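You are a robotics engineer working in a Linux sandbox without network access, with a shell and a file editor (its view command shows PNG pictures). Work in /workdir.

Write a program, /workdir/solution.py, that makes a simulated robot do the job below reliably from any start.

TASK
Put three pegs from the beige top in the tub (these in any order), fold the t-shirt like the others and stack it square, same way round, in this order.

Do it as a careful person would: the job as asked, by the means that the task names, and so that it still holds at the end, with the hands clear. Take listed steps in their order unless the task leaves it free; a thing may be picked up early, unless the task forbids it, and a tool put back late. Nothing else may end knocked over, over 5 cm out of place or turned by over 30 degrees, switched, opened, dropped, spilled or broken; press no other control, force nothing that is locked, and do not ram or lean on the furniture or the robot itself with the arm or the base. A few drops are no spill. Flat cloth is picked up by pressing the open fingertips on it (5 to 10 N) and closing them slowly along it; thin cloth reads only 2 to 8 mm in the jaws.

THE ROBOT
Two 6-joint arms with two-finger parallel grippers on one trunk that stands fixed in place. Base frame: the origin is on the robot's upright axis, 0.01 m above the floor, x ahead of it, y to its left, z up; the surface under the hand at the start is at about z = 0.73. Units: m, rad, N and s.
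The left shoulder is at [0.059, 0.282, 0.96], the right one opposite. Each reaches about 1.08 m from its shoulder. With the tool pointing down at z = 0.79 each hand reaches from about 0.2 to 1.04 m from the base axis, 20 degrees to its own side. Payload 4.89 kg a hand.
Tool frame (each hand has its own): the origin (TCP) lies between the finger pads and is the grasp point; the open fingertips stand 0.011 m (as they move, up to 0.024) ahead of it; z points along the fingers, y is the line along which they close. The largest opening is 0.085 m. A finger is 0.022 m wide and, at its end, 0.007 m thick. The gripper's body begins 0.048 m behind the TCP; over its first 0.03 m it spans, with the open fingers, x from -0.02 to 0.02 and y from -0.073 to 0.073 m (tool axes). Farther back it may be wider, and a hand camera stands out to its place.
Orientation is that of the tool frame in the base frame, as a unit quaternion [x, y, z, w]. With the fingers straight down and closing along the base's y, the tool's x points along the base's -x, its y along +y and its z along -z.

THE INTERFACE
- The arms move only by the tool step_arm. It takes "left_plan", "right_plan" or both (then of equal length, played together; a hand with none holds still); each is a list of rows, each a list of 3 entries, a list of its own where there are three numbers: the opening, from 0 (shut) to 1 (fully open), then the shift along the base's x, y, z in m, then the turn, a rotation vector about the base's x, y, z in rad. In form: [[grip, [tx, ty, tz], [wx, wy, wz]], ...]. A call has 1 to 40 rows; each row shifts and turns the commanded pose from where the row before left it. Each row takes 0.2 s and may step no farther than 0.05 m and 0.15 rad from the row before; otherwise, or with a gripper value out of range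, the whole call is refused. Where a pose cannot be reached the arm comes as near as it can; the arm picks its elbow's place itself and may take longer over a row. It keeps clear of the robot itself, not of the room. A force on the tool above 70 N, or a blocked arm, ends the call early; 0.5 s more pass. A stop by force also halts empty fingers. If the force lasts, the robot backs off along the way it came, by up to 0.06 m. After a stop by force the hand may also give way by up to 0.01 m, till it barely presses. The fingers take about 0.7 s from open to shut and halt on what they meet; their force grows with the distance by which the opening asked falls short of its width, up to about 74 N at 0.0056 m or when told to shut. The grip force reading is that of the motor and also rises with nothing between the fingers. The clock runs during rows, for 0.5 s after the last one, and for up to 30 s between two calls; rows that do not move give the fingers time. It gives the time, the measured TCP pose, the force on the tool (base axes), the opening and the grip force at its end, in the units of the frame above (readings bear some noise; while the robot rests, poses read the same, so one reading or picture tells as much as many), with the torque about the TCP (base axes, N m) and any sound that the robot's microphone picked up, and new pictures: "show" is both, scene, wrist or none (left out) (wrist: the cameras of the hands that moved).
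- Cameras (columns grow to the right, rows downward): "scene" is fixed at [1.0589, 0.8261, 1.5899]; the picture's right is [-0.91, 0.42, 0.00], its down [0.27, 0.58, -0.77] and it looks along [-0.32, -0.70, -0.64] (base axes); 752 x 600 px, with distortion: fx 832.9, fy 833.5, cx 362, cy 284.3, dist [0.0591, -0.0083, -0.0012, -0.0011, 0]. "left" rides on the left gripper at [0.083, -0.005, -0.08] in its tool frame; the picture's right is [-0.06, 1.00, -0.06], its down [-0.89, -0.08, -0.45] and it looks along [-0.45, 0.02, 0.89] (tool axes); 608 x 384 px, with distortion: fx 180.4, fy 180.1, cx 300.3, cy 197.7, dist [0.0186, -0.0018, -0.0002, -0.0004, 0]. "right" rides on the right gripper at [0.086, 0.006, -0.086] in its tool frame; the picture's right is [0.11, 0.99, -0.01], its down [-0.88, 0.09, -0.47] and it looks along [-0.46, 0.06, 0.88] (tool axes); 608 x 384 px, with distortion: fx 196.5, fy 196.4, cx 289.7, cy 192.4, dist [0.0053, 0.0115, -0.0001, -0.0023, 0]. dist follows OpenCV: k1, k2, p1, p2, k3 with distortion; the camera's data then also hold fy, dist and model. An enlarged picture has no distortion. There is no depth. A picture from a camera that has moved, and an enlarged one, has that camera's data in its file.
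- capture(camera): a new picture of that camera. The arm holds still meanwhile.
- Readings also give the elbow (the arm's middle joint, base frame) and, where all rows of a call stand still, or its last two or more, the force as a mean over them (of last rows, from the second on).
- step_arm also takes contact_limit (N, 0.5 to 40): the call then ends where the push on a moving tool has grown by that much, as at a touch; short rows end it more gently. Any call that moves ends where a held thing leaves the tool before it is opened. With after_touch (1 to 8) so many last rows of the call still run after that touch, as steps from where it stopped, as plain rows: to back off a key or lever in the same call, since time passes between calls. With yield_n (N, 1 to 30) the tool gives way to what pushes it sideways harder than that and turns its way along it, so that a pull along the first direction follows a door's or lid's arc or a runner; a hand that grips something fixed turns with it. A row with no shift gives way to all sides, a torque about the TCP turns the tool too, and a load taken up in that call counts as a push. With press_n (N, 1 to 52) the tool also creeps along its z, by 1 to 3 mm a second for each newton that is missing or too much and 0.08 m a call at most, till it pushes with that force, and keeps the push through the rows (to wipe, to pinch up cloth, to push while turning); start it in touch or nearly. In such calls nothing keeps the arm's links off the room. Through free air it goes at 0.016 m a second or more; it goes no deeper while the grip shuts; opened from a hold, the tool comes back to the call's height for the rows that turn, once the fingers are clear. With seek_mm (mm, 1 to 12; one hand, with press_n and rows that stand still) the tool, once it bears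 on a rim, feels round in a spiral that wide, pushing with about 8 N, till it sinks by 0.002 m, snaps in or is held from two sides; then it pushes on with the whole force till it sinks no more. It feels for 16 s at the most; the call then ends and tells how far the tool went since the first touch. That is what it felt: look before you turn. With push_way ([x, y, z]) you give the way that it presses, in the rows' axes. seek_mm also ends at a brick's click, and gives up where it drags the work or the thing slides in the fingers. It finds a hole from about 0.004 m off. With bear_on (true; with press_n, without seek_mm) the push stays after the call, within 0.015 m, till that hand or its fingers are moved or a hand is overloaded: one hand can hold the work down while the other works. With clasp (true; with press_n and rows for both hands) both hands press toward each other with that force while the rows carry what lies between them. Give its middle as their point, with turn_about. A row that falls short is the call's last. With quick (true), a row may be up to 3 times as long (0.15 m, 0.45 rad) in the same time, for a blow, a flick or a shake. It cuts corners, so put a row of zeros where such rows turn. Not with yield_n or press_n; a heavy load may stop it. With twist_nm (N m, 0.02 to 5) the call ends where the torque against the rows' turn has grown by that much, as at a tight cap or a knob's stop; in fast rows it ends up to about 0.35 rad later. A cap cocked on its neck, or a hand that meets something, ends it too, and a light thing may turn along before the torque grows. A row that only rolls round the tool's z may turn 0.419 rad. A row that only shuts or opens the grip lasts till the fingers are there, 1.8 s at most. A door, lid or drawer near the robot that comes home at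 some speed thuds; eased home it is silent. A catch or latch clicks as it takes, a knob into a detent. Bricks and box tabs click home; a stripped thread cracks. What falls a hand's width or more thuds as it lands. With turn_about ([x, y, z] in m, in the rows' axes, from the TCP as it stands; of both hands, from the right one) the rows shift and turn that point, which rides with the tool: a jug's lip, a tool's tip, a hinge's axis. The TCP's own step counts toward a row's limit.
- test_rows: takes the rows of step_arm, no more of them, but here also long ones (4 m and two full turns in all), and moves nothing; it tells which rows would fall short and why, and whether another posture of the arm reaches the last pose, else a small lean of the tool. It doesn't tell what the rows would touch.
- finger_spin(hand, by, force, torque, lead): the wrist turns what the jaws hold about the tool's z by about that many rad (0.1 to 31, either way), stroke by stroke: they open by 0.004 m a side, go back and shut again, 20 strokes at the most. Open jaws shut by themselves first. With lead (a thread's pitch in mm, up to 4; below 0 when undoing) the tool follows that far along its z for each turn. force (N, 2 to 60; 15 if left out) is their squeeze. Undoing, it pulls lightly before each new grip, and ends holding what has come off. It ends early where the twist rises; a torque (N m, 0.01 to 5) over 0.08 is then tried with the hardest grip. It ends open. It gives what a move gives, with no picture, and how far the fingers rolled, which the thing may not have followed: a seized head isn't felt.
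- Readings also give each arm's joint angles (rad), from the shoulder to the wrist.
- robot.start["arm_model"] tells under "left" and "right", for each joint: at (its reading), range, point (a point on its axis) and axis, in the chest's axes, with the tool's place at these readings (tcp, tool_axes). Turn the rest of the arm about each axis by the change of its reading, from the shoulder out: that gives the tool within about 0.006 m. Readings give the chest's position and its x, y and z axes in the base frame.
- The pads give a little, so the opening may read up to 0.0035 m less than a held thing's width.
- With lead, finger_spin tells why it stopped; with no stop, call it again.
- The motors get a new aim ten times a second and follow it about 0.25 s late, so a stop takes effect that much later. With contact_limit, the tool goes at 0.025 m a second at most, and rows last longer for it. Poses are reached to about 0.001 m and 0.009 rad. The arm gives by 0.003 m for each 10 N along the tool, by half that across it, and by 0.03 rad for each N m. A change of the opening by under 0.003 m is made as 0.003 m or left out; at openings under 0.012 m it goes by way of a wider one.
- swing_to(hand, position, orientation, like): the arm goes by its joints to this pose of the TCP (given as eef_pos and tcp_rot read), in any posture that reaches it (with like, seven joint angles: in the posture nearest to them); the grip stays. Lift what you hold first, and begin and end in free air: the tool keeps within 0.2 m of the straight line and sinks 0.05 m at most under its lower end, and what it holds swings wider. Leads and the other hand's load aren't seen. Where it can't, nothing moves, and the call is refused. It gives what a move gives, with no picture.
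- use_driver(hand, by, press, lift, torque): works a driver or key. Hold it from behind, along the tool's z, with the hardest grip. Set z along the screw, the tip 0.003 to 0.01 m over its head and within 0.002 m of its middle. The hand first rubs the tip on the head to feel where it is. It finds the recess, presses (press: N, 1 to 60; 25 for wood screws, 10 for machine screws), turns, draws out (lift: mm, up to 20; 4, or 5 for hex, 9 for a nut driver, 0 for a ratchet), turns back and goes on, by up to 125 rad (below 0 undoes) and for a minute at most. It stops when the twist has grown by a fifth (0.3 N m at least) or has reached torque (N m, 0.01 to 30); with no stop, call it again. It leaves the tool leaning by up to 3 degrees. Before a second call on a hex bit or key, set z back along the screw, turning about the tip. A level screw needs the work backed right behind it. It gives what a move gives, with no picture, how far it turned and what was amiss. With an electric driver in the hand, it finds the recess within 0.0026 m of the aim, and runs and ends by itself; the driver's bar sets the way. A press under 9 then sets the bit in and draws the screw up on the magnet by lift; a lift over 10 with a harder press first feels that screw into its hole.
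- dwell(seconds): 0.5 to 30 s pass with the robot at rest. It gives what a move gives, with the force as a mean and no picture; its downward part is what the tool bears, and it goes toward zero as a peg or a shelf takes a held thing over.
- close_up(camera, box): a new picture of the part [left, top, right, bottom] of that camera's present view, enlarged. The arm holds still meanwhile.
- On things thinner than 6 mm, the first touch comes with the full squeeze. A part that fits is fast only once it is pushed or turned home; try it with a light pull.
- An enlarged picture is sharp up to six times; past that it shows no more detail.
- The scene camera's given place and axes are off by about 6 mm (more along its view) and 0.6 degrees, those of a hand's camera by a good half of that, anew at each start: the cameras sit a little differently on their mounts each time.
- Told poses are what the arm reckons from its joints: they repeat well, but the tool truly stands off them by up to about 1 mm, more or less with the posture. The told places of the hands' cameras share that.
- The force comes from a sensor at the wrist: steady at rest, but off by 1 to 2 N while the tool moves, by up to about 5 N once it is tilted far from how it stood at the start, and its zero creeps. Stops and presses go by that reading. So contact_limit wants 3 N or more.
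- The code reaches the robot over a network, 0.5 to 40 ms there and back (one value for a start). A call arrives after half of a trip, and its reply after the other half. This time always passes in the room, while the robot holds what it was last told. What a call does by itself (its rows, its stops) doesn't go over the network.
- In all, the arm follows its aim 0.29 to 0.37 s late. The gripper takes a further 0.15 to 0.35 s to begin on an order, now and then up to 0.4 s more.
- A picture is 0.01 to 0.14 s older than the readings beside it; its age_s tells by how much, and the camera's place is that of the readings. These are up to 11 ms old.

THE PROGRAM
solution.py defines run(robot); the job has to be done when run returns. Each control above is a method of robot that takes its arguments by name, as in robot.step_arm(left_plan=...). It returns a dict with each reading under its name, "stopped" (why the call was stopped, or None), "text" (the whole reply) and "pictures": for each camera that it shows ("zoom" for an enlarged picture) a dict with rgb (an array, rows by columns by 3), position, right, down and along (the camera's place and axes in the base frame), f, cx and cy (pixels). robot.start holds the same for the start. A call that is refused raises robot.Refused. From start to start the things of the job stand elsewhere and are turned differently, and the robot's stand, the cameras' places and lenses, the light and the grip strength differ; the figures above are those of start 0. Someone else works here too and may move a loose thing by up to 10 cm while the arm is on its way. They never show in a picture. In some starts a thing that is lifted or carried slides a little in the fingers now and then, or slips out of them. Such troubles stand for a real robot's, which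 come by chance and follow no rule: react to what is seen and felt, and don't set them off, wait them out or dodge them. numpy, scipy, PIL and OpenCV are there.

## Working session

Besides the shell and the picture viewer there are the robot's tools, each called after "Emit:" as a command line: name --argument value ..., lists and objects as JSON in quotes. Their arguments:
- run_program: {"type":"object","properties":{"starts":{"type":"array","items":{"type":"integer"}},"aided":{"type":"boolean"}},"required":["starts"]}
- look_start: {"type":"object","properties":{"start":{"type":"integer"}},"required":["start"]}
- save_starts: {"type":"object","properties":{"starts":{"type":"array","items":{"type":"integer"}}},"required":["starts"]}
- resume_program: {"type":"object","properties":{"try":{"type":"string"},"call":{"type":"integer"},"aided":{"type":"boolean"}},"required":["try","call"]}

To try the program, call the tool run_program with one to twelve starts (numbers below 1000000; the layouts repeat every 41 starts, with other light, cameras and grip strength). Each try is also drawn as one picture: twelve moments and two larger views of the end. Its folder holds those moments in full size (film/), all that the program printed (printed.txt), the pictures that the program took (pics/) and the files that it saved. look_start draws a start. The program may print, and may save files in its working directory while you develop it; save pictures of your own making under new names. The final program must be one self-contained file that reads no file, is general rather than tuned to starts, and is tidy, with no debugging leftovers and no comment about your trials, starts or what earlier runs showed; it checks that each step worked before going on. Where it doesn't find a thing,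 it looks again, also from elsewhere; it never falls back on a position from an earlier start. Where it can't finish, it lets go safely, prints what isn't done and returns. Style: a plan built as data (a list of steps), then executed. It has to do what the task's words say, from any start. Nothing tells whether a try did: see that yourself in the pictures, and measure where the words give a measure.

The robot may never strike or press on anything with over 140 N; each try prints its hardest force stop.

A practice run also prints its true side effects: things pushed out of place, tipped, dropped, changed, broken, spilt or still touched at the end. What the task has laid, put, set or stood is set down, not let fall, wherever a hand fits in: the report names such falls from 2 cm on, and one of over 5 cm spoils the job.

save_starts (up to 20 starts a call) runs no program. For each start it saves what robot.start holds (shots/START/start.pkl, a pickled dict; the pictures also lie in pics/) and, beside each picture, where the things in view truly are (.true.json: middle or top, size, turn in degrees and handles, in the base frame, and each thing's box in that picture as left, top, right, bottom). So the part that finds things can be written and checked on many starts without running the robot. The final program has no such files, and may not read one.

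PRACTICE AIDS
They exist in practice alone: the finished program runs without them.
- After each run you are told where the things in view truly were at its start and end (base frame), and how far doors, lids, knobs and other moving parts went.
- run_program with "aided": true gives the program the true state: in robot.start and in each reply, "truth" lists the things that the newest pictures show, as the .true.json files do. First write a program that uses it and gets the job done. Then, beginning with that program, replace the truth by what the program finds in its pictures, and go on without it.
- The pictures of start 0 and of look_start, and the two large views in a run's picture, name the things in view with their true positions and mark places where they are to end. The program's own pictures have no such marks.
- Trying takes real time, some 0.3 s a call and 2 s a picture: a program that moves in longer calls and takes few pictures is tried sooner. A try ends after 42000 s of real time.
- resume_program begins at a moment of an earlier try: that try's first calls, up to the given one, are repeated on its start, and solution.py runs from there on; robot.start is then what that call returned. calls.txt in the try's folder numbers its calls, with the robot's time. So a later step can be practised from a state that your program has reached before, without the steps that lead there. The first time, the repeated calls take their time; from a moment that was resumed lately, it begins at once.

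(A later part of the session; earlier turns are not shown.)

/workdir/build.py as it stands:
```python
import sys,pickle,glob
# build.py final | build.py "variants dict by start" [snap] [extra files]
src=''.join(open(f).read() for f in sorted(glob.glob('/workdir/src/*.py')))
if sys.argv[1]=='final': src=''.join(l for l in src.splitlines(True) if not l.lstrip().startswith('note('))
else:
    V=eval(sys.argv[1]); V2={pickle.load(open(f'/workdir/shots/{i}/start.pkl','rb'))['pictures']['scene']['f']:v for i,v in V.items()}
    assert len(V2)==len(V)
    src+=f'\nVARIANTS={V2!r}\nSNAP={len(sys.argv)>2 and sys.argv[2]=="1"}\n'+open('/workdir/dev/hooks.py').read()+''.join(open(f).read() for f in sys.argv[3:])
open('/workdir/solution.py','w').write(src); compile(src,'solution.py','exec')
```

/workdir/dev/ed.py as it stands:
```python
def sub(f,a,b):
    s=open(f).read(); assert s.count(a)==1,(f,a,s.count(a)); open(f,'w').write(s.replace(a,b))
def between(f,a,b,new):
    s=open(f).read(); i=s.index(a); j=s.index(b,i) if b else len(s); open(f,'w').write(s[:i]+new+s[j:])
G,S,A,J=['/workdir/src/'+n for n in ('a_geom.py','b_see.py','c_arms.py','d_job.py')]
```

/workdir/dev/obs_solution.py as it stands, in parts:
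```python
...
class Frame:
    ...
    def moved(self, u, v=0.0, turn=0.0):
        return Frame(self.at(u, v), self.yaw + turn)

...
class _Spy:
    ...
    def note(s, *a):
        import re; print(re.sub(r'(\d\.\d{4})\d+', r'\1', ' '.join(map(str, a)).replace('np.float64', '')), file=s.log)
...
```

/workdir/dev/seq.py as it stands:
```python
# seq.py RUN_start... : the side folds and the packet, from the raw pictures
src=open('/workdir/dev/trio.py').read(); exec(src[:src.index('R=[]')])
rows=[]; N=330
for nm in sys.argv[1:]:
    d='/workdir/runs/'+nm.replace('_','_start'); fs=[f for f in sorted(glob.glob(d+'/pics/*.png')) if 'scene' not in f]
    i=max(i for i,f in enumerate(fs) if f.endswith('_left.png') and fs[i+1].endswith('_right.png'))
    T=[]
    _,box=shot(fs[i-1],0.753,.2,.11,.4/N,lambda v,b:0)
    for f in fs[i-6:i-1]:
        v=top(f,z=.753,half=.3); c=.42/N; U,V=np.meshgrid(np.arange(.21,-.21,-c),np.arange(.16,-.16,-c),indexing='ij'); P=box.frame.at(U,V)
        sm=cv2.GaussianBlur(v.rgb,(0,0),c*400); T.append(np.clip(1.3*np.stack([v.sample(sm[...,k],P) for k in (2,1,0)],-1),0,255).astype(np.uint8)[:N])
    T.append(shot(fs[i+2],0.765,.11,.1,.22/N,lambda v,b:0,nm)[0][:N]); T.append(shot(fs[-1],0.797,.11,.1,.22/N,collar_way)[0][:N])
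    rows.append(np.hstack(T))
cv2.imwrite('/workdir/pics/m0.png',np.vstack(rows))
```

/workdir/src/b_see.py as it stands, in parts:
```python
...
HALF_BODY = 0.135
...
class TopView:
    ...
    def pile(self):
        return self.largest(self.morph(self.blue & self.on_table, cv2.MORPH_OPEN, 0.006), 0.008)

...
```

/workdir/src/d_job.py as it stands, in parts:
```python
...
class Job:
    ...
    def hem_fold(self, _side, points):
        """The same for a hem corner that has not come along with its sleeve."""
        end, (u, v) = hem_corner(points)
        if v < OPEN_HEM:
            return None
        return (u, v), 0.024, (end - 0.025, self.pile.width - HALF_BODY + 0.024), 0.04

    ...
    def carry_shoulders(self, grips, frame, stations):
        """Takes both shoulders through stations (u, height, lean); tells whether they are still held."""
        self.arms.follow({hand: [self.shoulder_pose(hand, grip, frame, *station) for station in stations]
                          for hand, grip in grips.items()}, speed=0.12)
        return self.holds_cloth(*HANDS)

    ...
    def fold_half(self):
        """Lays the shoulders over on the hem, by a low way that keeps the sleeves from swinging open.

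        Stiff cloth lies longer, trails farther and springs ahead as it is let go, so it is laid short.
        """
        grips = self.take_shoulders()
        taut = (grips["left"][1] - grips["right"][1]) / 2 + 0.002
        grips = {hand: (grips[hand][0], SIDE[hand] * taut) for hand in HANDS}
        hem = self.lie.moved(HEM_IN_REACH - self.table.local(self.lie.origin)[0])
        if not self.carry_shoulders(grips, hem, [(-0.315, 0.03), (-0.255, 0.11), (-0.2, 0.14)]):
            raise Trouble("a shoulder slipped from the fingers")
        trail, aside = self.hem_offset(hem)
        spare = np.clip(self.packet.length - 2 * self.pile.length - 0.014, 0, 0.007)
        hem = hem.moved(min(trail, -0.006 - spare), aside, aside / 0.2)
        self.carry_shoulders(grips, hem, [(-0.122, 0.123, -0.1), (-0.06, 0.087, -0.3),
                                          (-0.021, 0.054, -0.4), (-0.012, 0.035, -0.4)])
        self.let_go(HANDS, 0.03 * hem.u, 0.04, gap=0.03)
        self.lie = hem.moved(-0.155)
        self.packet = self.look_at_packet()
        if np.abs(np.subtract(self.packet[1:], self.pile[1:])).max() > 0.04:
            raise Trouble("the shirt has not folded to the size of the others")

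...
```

```bash
cd /workdir && ls; ls dev; ls runs 2>/dev/null | tail -5; cat dev/lens.py; cat dev/finq.py; cat dev/trio.py
```

```text
__pycache__
build.py
dev
lg.sh
mk.sh
mont.py
old
pics
rs.py
runs
sheet.py
shots
solution.py
src
start0
tr.py
ts.py
tt.py
arcshot.py
av.sh
ba.py
common.py
creep.py
e1.py
e2.py
e3.py
ed.py
endsheet.py
fin.py
finq.py
front2.pkl
front2.py
front3.py
fronts.py
gaps.py
halfshot.py
hemf.py
hooks.py
hv.sh
joints.py
last.sh
lastrel.sh
lens.py
lib0.py
moved.py
neck.py
noclear.py
obs_solution.py
offl.py
p95.py
pegeval.py
pegset.pkl
pegset.py
ph2.py
phase.py
piles.py
pk.py
probe_wall.py
rawv.py
rel.py
release.py
release_upright.py
relsheet.sh
rep.sh
rl.py
seq.py
side.py
sides.py
smooth.py
steep.py
stepstack.py
stepstack2.py
stepstack3.py
stepstack4.py
strips.sh
sv.sh
t_see.py
takeshot.py
takeside.py
tmp.py
tops.py
trio.py
tubs.py
vis.py
vp99.py
x_stub.py
yaw.pkl
yaw.py
yaw2.py
131_start1075
131_start1076
131_start1077
132_start79
133_start79
import glob,re,sys,numpy as np
exec(open('/workdir/dev/offl.py').read().replace("__main__","x"))
R=[]
for d in sorted(sum([glob.glob(f'runs/{r}_start*') for r in sys.argv[1:]],[])):
    try: log=open(d+'/log.txt').read()
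    except: continue
    h=re.search(r'^hem \[\(\(([-\d.]+).*?\(\(([-\d.]+)',log,re.M); p=re.findall(r'^packet \(\(([\d.]+)\), \(([\d.]+)\)\) \[ *([-\d.]+)',log,re.M); r=re.search(r'^result \[([\d.]+) *([\d.]+) *\] (\[.*?\])',log,re.M)
    if not(h and p): continue
    H=.25 if int(d[5:8])<122 else .205
    hu=(float(h[1])+float(h[2]))/2
    v,x=load(sorted(glob.glob(d+'/v*_fold_half.jpg'))[0]); L=fit_folded(v.outline(v.shirt()),x['back'][1]).length
    g=re.findall(r"^grips .*?\(\(([\d.]+).*?\(\(([\d.]+)",log,re.M)[-1]
    s=re.findall(r'strip (\w)\w+ (.*)',log)
    gp=re.findall(r'fold_half/carry_shoulders t=.*?g([\d.]+) [\d.]+ .*?g([\d.]+)',log)[0]
    R.append((float(p[0][0]),d[5:],'strip %.3f hem %+.3f over %+.3f fold %.3f'%(L,hu,float(p[0][2])+float(p[0][0])-H-hu,H+hu-float(p[0][2])),'slant %.3f'%((float(g[0])+float(g[1]))/2),'gap %.1f'%(500*(float(gp[0])+float(gp[1]))),s and eval(s[0][1])[-1][1],r and (r[1]+' '+r[3])))
for r in sorted(R): print(*r)
exec(open('/workdir/dev/rawv.py').read())
for run in sys.argv[1:]:
  for d in sorted(glob.glob(f'/workdir/runs/{run}_start*')):
    f=sorted(glob.glob(d+'/pics/*zoom.png'))[-1]
    v=top(f,z=0.797,half=0.2); v.on_table=v.seen; v._sort_colours(); b=v.shirt()
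    if b is None: continue
    pts=v.outline(b)
    y=across_stripes(v,b,0); box=fit_folded(pts,fit_box(pts,y).frame.yaw); e=box.frame.local(pts)
    out=np.abs(e[:,1]).max()-box.width/2
    print(d[14:],f'L {box.length:.3f} W {box.width:.3f} out {1000*out:.0f} fill {v.area(b)/np.prod(np.ptp(e,axis=0)):.2f} stripes {np.degrees(nearest_turn(y-box.frame.yaw,0)):.0f}')
# trio.py COLS RUN... : strip, packet and final stack, from the raw pictures, sorted by the lane's y
exec(open('/workdir/dev/rawv.py').read())
def shot(f,z,hu,hv,cell,yaw0,label=''):
    v=top(f,z=z,half=0.3); v.on_table=v.seen; v._sort_colours(); b=v.shirt()
    pts=v.outline(b); box=fit_folded(pts,fit_box(pts,yaw0(v,b)).frame.yaw)
    U,V=np.meshgrid(np.arange(hu,-hu,-cell),np.arange(hv,-hv,-cell),indexing='ij'); P=box.frame.at(U,V)
    sm=cv2.GaussianBlur(v.rgb,(0,0),cell*400); g=150/np.median(v.rgb[...,0][b])
    im=np.clip(g*np.stack([v.sample(sm[...,c],P) for c in (2,1,0)],-1),0,255).astype(np.uint8).copy()
    cv2.putText(im,label,(2,12),0,.42,(255,0,0),1); return im,box
def collar_way(v,b):
    y=across_stripes(v,b,0); w=b&~v.red
    return y if (v.xy[b].mean(0)-v.xy[w].mean(0))@heading(y)>0 else y+np.pi
R=[]; N=850//int(sys.argv[1])
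for run in sys.argv[2:]:
  for d in sorted(glob.glob(f'/workdir/runs/{run}' if '_' in run else f'/workdir/runs/{run}_start*')):
    fs=sorted(glob.glob(d+'/pics/*.png')); fs=[f for f in fs if 'scene' not in f]
    try:
        i=max(i for i,f in enumerate(fs) if f.endswith('_left.png') and fs[i+1].endswith('_right.png'))
        if i<30: continue
        a,box=shot(fs[i-1],0.753,.2,.11,.4/N,lambda v,b:0)
        b,_=shot(fs[i+2],0.765,.11,.1,.22/N,lambda v,b:0,d.split('start')[1]+f' {box.frame.origin[1]:.2f}')
        c,bx=shot(fs[-1],0.797,.11,.1,.22/N,collar_way); cv2.putText(c,f'{np.degrees(nearest_turn(bx.frame.yaw,0,2*np.pi)):.0f}',(2,12),0,.42,(255,0,0),1)
        R.append((box.frame.origin[1],np.hstack([a[:N],b[:N],c[:N],a[:N,:5]*0])))
    except Exception as e: print(d,e)
R.sort(key=lambda r:r[0]); sheet([r[1] for r in R],int(sys.argv[1]))
```

```bash
cd /workdir && python3 dev/lens.py 114 120 122; echo; python3 dev/lens.py 130; python3 dev/finq.py 131
```

```text
0.1615 114_start150 strip 0.346 hem -0.009 over +0.021 fold 0.141 slant 0.001 gap 3.2 131 0.171 [ 6. -4. -4. -1.]
0.162 122_start1047 strip 0.345 hem -0.007 over +0.019 fold 0.143 slant 0.004 gap 3.4 120 0.171 [ 4. -2. -4.  8.]
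0.1625 122_start106 strip 0.347 hem -0.004 over +0.018 fold 0.145 slant 0.003 gap 3.0 132 0.18 [0. 8. 9. 1.]
0.1627 122_start75 strip 0.342 hem -0.009 over +0.017 fold 0.145 slant 0.000 gap 3.8 135 0.196 [-12.  41.   6.  -4.]
0.1637 122_start1060 strip 0.349 hem -0.017 over +0.023 fold 0.140 slant 0.000 gap 3.0 99 0.185 [ 6. 14. -1.  1.]
0.1639 114_start106 strip 0.343 hem -0.011 over +0.019 fold 0.145 slant 0.000 gap 3.5 130 0.163 [-1. -4.  1. -5.]
0.1642 114_start166 strip 0.343 hem -0.006 over +0.019 fold 0.145 slant 0.003 gap 2.8 136 0.167 [ 7. -7.  4.  3.]
0.1653 122_start79 strip 0.349 hem -0.017 over +0.022 fold 0.144 slant 0.001 gap 4.0 128 0.177 [12. -1. -3. -3.]
0.1664 120_start114 strip 0.350 hem -0.003 over +0.028 fold 0.139 slant 0.004 gap 3.8 132 0.169 [ 2. -1.  7.  5.]
0.1664 122_start1034 strip 0.357 hem -0.017 over +0.019 fold 0.147 slant 0.001 gap 3.3 90 0.172 [ 5.  5.  9. -3.]
0.1688 114_start152 strip 0.352 hem +0.006 over +0.022 fold 0.147 slant 0.001 gap 4.2 130 0.165 [ 3. -6. -5. -3.]
0.169 114_start215 strip 0.343 hem -0.008 over +0.026 fold 0.143 slant 2.421 gap 3.6 130 0.173 [-1. -0. -2. -2.]
0.169 122_start215 strip 0.353 hem -0.001 over +0.014 fold 0.155 slant 0.005 gap 3.0 103 0.175 [ 3.  1. -2.  4.]
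0.1694 114_start223 strip 0.359 hem -0.008 over +0.021 fold 0.149 slant 0.003 gap 4.0 127 0.174 [-6. 16. -5.  8.]
0.1729 120_start42 strip 0.348 hem -0.010 over +0.030 fold 0.143 slant 0.003 gap 4.6 126 0.182 [ 3.  6. -1. -5.]
0.1731 122_start166 strip 0.350 hem -0.010 over +0.018 fold 0.155 slant 0.002 gap 2.4 91 0.166 [-5.  5.  5. -3.]
0.1736 122_start223 strip 0.355 hem -0.012 over +0.021 fold 0.153 slant 0.003 gap 3.0 134 0.184 [ 4. 14.  7. -0.]
0.1756 122_start35 strip 0.357 hem +0.005 over +0.024 fold 0.151 slant 0.001 gap 3.4 129 0.17 [ 3.  3. -2.  4.]
0.1758 114_start220 strip 0.352 hem -0.001 over +0.026 fold 0.150 slant 0.002 gap 3.2 128 0.183 [ 6.  2. -2.  5.]
0.1779 114_start222 strip 0.358 hem +0.006 over +0.034 fold 0.144 slant 0.004 gap 4.1 81 0.172 [-0.  3.  5.  6.]
0.1788 120_start155 strip 0.348 hem -0.006 over +0.031 fold 0.148 slant 0.002 gap 3.0 125 0.165 [-10.   9.   3.   1.]
0.1794 114_start218 strip 0.364 hem -0.002 over +0.027 fold 0.153 slant 0.005 gap 3.5 84 0.19 [14.  5.  7.  6.]
0.18 122_start40 strip 0.345 hem -0.004 over +0.025 fold 0.155 slant 0.009 gap 3.2 116 0.196 [ 1. 29. 13.  9.]
0.1828 120_start196 strip 0.352 hem +0.000 over +0.031 fold 0.152 slant 0.001 gap 3.5 123 0.169 [-6.  9. -2.  3.]
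0.1837 114_start219 strip 0.357 hem +0.003 over +0.032 fold 0.152 slant 0.002 gap 3.5 89 0.184 [ 7. 10. -1.  5.]
0.1844 122_start1050 strip 0.353 hem +0.006 over +0.032 fold 0.153 slant 0.005 gap 3.0 126 0.191 [ 9. 12.  8.  5.]
0.1845 114_start209 strip 0.358 hem +0.011 over +0.033 fold 0.151 slant 0.005 gap 3.3 77 0.181 [ 7.  6. -0. 10.]
0.1855 114_start221 strip 0.354 hem +0.012 over +0.036 fold 0.150 slant 0.003 gap 4.6 73 0.188 [ 6. 13.  3.  3.]

0.1642 130_start221 strip 0.357 hem +0.003 over +0.012 fold 0.152 slant 0.002 gap 4.6 87 0.168 [-1. -2.  3.  6.]
0.1661 130_start147 strip 0.359 hem +0.012 over -0.001 fold 0.167 slant 0.005 gap 3.4 81 0.181 [14. -0.  7.  2.]
0.1662 130_start1060 strip 0.341 hem -0.015 over +0.020 fold 0.146 slant 0.000 gap 3.2 114 0.17 [-2.  6. -0. -4.]
0.1663 130_start75 strip 0.350 hem -0.002 over +0.006 fold 0.161 slant 0.001 gap 2.4 98 0.171 [-2.  3. -2. -4.]
0.1671 130_start212 strip 0.358 hem -0.008 over +0.024 fold 0.143 slant 0.001 gap 2.4 83 0.173 [ 8. -2. -3. -1.]
0.1683 130_start1026 strip 0.354 hem +0.001 over +0.019 fold 0.149 slant 0.004 gap 2.6 121 0.186 [ 6.  8. -2.  1.]
0.1745 130_start155 strip 0.354 hem -0.007 over +0.020 fold 0.155 slant 1.655 gap 2.3 86 0.187 [ 5. 13. -5.  2.]
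0.1745 130_start72 strip 0.353 hem +0.000 over +0.013 fold 0.161 slant 0.001 gap 3.0 128 0.173 [-4.  7.  7. -1.]
0.1784 130_start1047 strip 0.347 hem -0.017 over +0.031 fold 0.147 slant 0.000 gap 3.9 127 0.174 [-4.  7. 10. -0.]
0.18 130_start209 strip 0.357 hem +0.007 over +0.016 fold 0.164 slant 0.004 gap 3.6 78 0.186 [ 5. 13.  6.  6.]
0.1806 130_start79 strip 0.351 hem -0.015 over +0.035 fold 0.146 slant 0.001 gap 4.0 96 0.175 [ 5.  6. -1. -6.]
0.182 130_start1050 strip 0.357 hem +0.002 over +0.025 fold 0.157 slant 0.005 gap 4.5 92 0.189 [ 7. 15.  6.  3.]
131_start1066 L 0.183 W 0.142 out 5 fill 0.76 stripes -1
131_start1067 L 0.182 W 0.153 out 5 fill 0.85 stripes 5
131_start1068 L 0.169 W 0.148 out 2 fill 0.91 stripes 3
131_start1069 L 0.187 W 0.138 out 3 fill 0.83 stripes 7
131_start1070 L 0.176 W 0.135 out 3 fill 0.85 stripes 1
131_start1071 L 0.190 W 0.149 out 3 fill 0.85 stripes 1
131_start1072 L 0.166 W 0.148 out 4 fill 0.91 stripes 1
131_start1073 L 0.177 W 0.144 out 4 fill 0.85 stripes 2
131_start1074 L 0.180 W 0.142 out 4 fill 0.84 stripes -2
131_start1075 L 0.167 W 0.154 out 3 fill 0.89 stripes 1
131_start1076 L 0.189 W 0.154 out 4 fill 0.83 stripes 3
131_start1077 L 0.183 W 0.148 out 3 fill 0.84 stripes 4
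```

```bash
cd /workdir && rm -f pics/m0.png; python3 dev/trio.py 3 131
```

```text
(no output)
```

View /workdir/pics/m0.png

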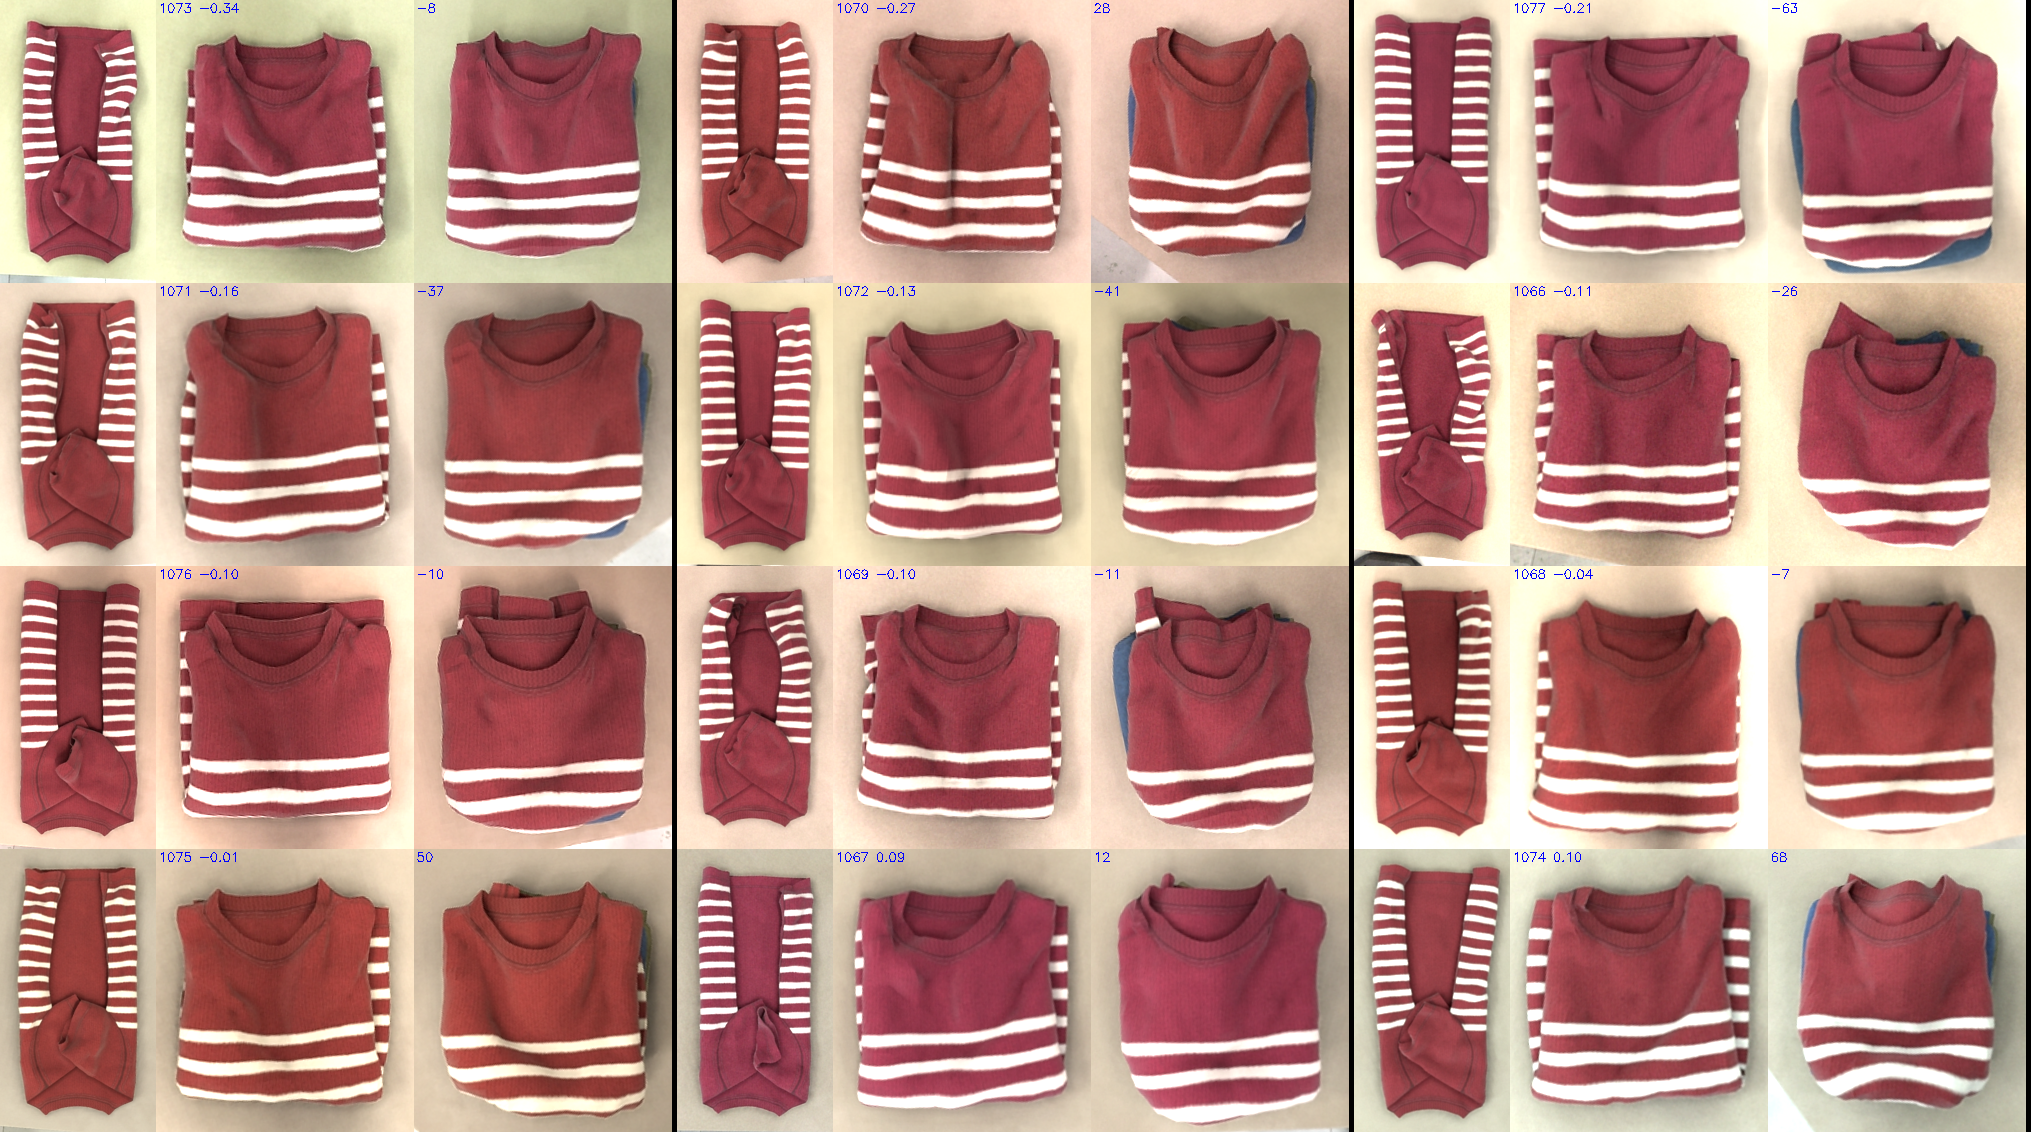

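```bash
cd /workdir && rm -f pics/m0.png; python3 dev/seq.py 131_1066 131_1069 131_1071 131_1070; grep -n "def hem_corner" -A12 src/b_see.py; grep -n "def spans" -A12 src/*.py; grep -n "def fit_folded" -A22 src/b_see.py
```

```text
339:def hem_corner(edge):
340-    """On the left of a shirt's outline: the u at which it ends, and its outermost point near there."""
341-    end = edge[edge[:, 1] > 0, 0].max()
342-    lower = edge[(edge[:, 0] > 0.27) & (edge[:, 0] < end - 0.025)]
343-    return end, lower[(lower @ [0.3, 1]).argmax()]
344-
345-
346-def fit_folded(points, yaw):
347-    """The rectangle of a folded garment, laid midway between its long sides."""
348-    for _ in range(2):
349-        box = bounding_box(points, yaw)
350-        stations = box.length * np.linspace(-0.33, 0.33, 12)
351-        sides = spans(box.frame.local(points), stations)
src/b_see.py:333:def spans(edge, stations):
src/b_see.py-334-    """Least and greatest v of an outline at each u."""
src/b_see.py-335-    slices = [edge[np.abs(edge[:, 0] - u) < np.abs(edge[:, 0] - u).min() + 0.004, 1] for u in stations]
src/b_see.py-336-    return np.array([(v.min(), v.max()) for v in slices])
src/b_see.py-337-
src/b_see.py-338-
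src/b_see.py-339-def hem_corner(edge):
src/b_see.py-340-    """On the left of a shirt's outline: the u at which it ends, and its outermost point near there."""
src/b_see.py-341-    end = edge[edge[:, 1] > 0, 0].max()
src/b_see.py-342-    lower = edge[(edge[:, 0] > 0.27) & (edge[:, 0] < end - 0.025)]
src/b_see.py-343-    return end, lower[(lower @ [0.3, 1]).argmax()]
src/b_see.py-344-
src/b_see.py-345-
346:def fit_folded(points, yaw):
347-    """The rectangle of a folded garment, laid midway between its long sides."""
348-    for _ in range(2):
349-        box = bounding_box(points, yaw)
350-        stations = box.length * np.linspace(-0.33, 0.33, 12)
351-        sides = spans(box.frame.local(points), stations)
352-        slope, offset = np.polyfit(stations, sides.mean(1), 1)
353-        yaw += slope
354-    return Box(box.frame.moved(0, offset, slope), box.length, np.ptp(sides, axis=1).mean())
355-
356-
357-def fit_pile(view, blob):
358-    """The top shirt of the pile; u runs from its fold to its collar, known by the notch."""
359-    points = view.outline(blob)
360-    first = fit_box(points, 0.0).frame.yaw
361-
362-    def notch(box):
363-        u, v = box.frame.local(points).T
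364-        tips = [u[(side * v > 0.03) & (side * v < 0.06)].max() for side in (1, -1)]
365-        return np.mean(tips) - u[np.abs(v) < 0.02].max() + 0.2 * (box.length - box.width)
366-
367-    rough = max((bounding_box(points, nearest_turn(first + k * np.pi / 2, 0, 2 * np.pi))
368-                 for k in range(4)), key=notch)
```

View /workdir/pics/m0.png

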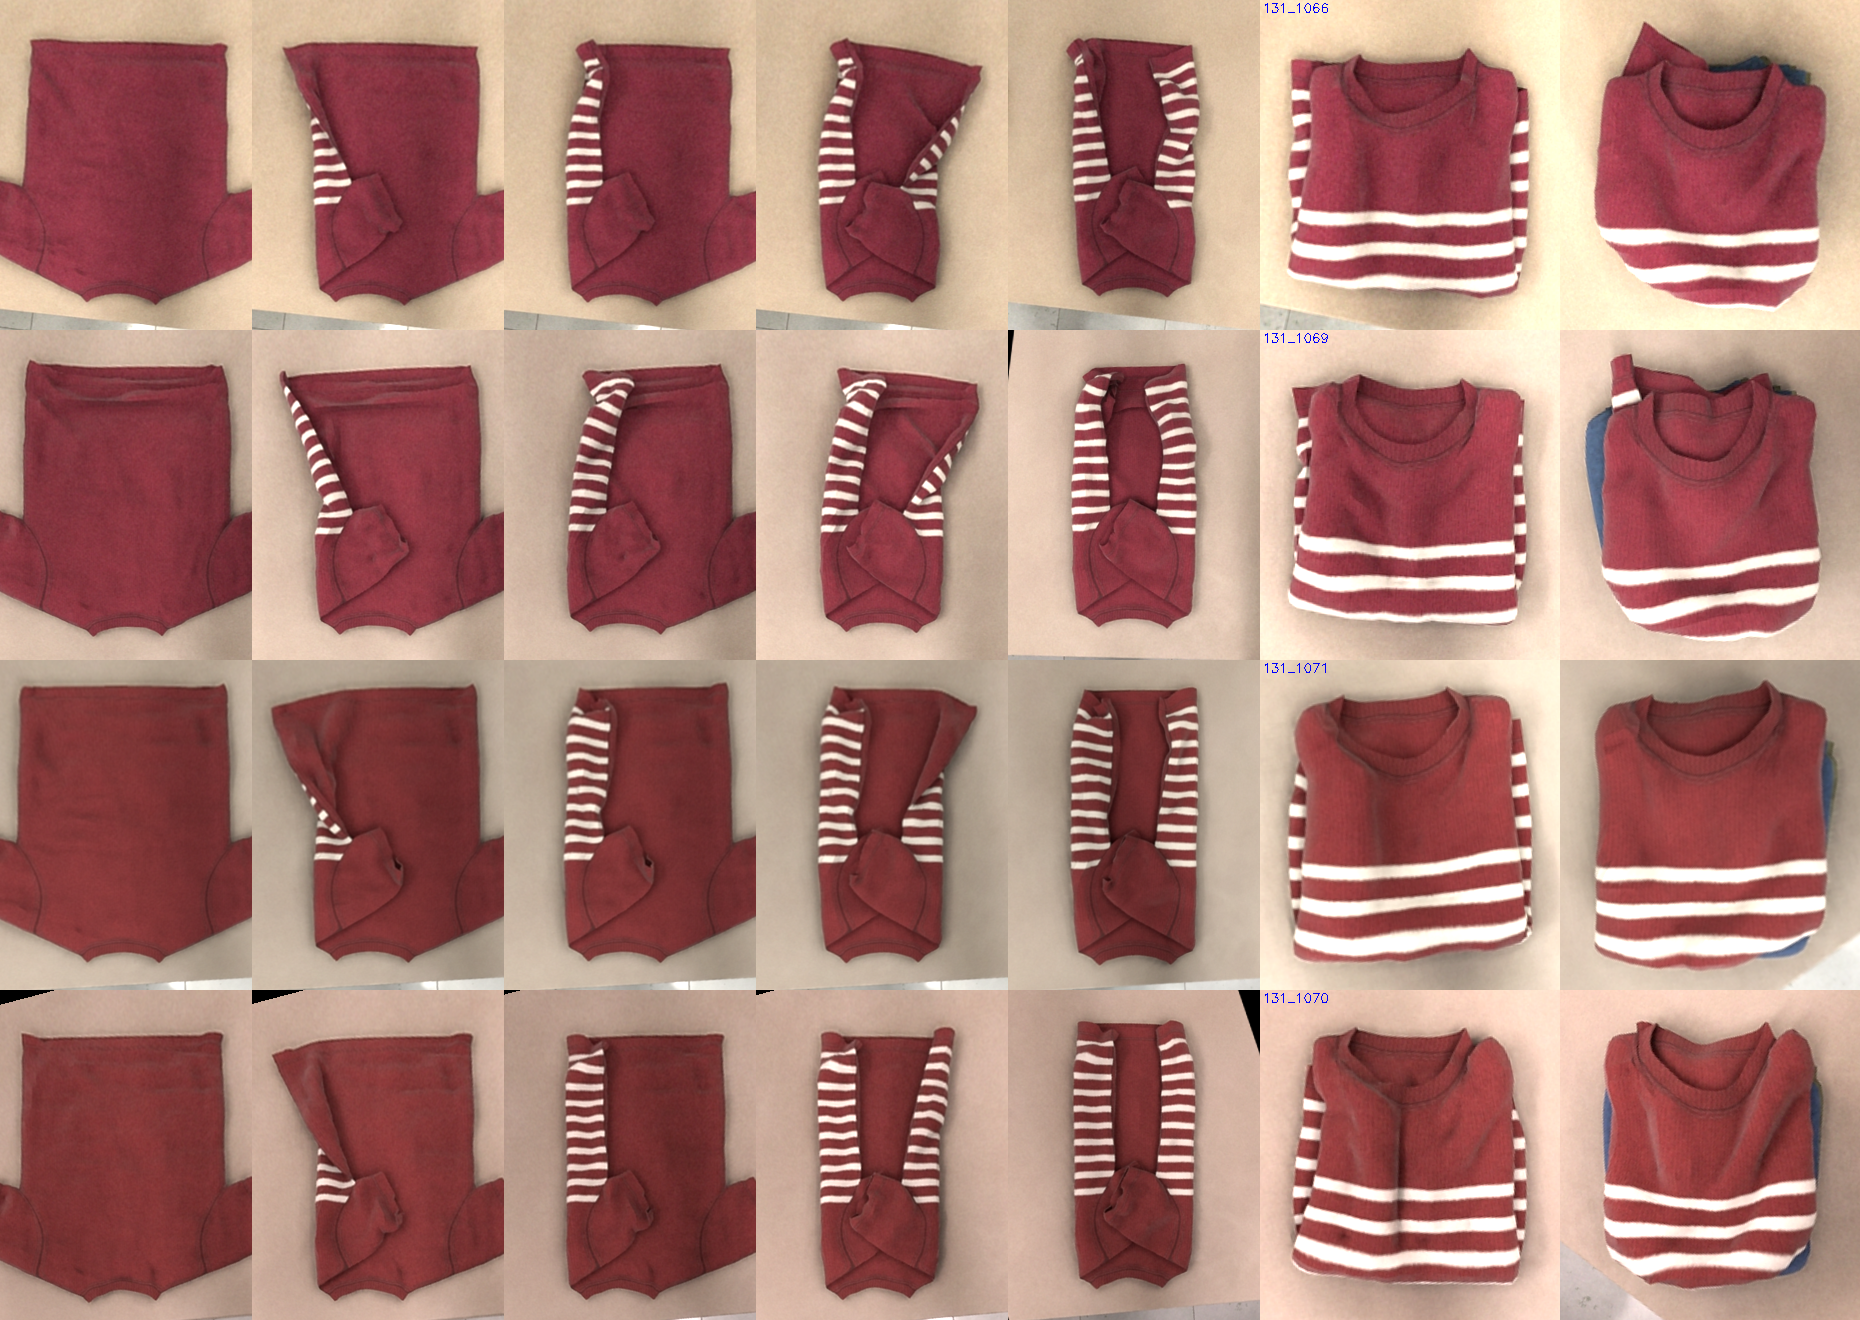

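```bash
cd /workdir && python3 - <<'E'
exec(open('dev/ed.py').read())
sub(J,'''        Stiff cloth lies longer, trails farther and springs ahead as it is let go, so it is laid short.
''','''        Ripples shorten the lower half and fall out when it hangs, so they are allowed for.
''')
sub(J,'''        spare = np.clip(self.packet.length - 2 * self.pile.length - 0.014, 0, 0.007)
        hem = hem.moved(min(trail, -0.006 - spare), aside, aside / 0.2)
        self.carry_shoulders(grips, hem, [(-0.122, 0.123, -0.1), (-0.06, 0.087, -0.3),
                                          (-0.021, 0.054, -0.4), (-0.012, 0.035, -0.4)])
''','''        ripples = np.clip(2 * self.pile.length + 0.017 - self.packet.length, -0.004, 0.016)
        hem = hem.moved(0.75 * (trail + ripples), aside, aside / 0.2)
        note("offset", 0.75 * (trail + ripples) - trail)
        self.carry_shoulders(grips, hem, [(-0.125, 0.123, -0.1), (-0.065, 0.087, -0.3),
                                          (-0.026, 0.054, -0.4), (-0.017, 0.035, -0.4)])
''')
sub(S,'(edge[:, 0] < end - 0.025)]','(edge[:, 0] < end - 0.013)]')
sub(J,'return (u, v), 0.024, (end - 0.025, self.pile.width - HALF_BODY + 0.024), 0.04','return (u, v), 0.024, (end - 0.02, self.pile.width - HALF_BODY + 0.022), 0.04')
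E
python3 build.py "{}"
```

```text
(no output)
```

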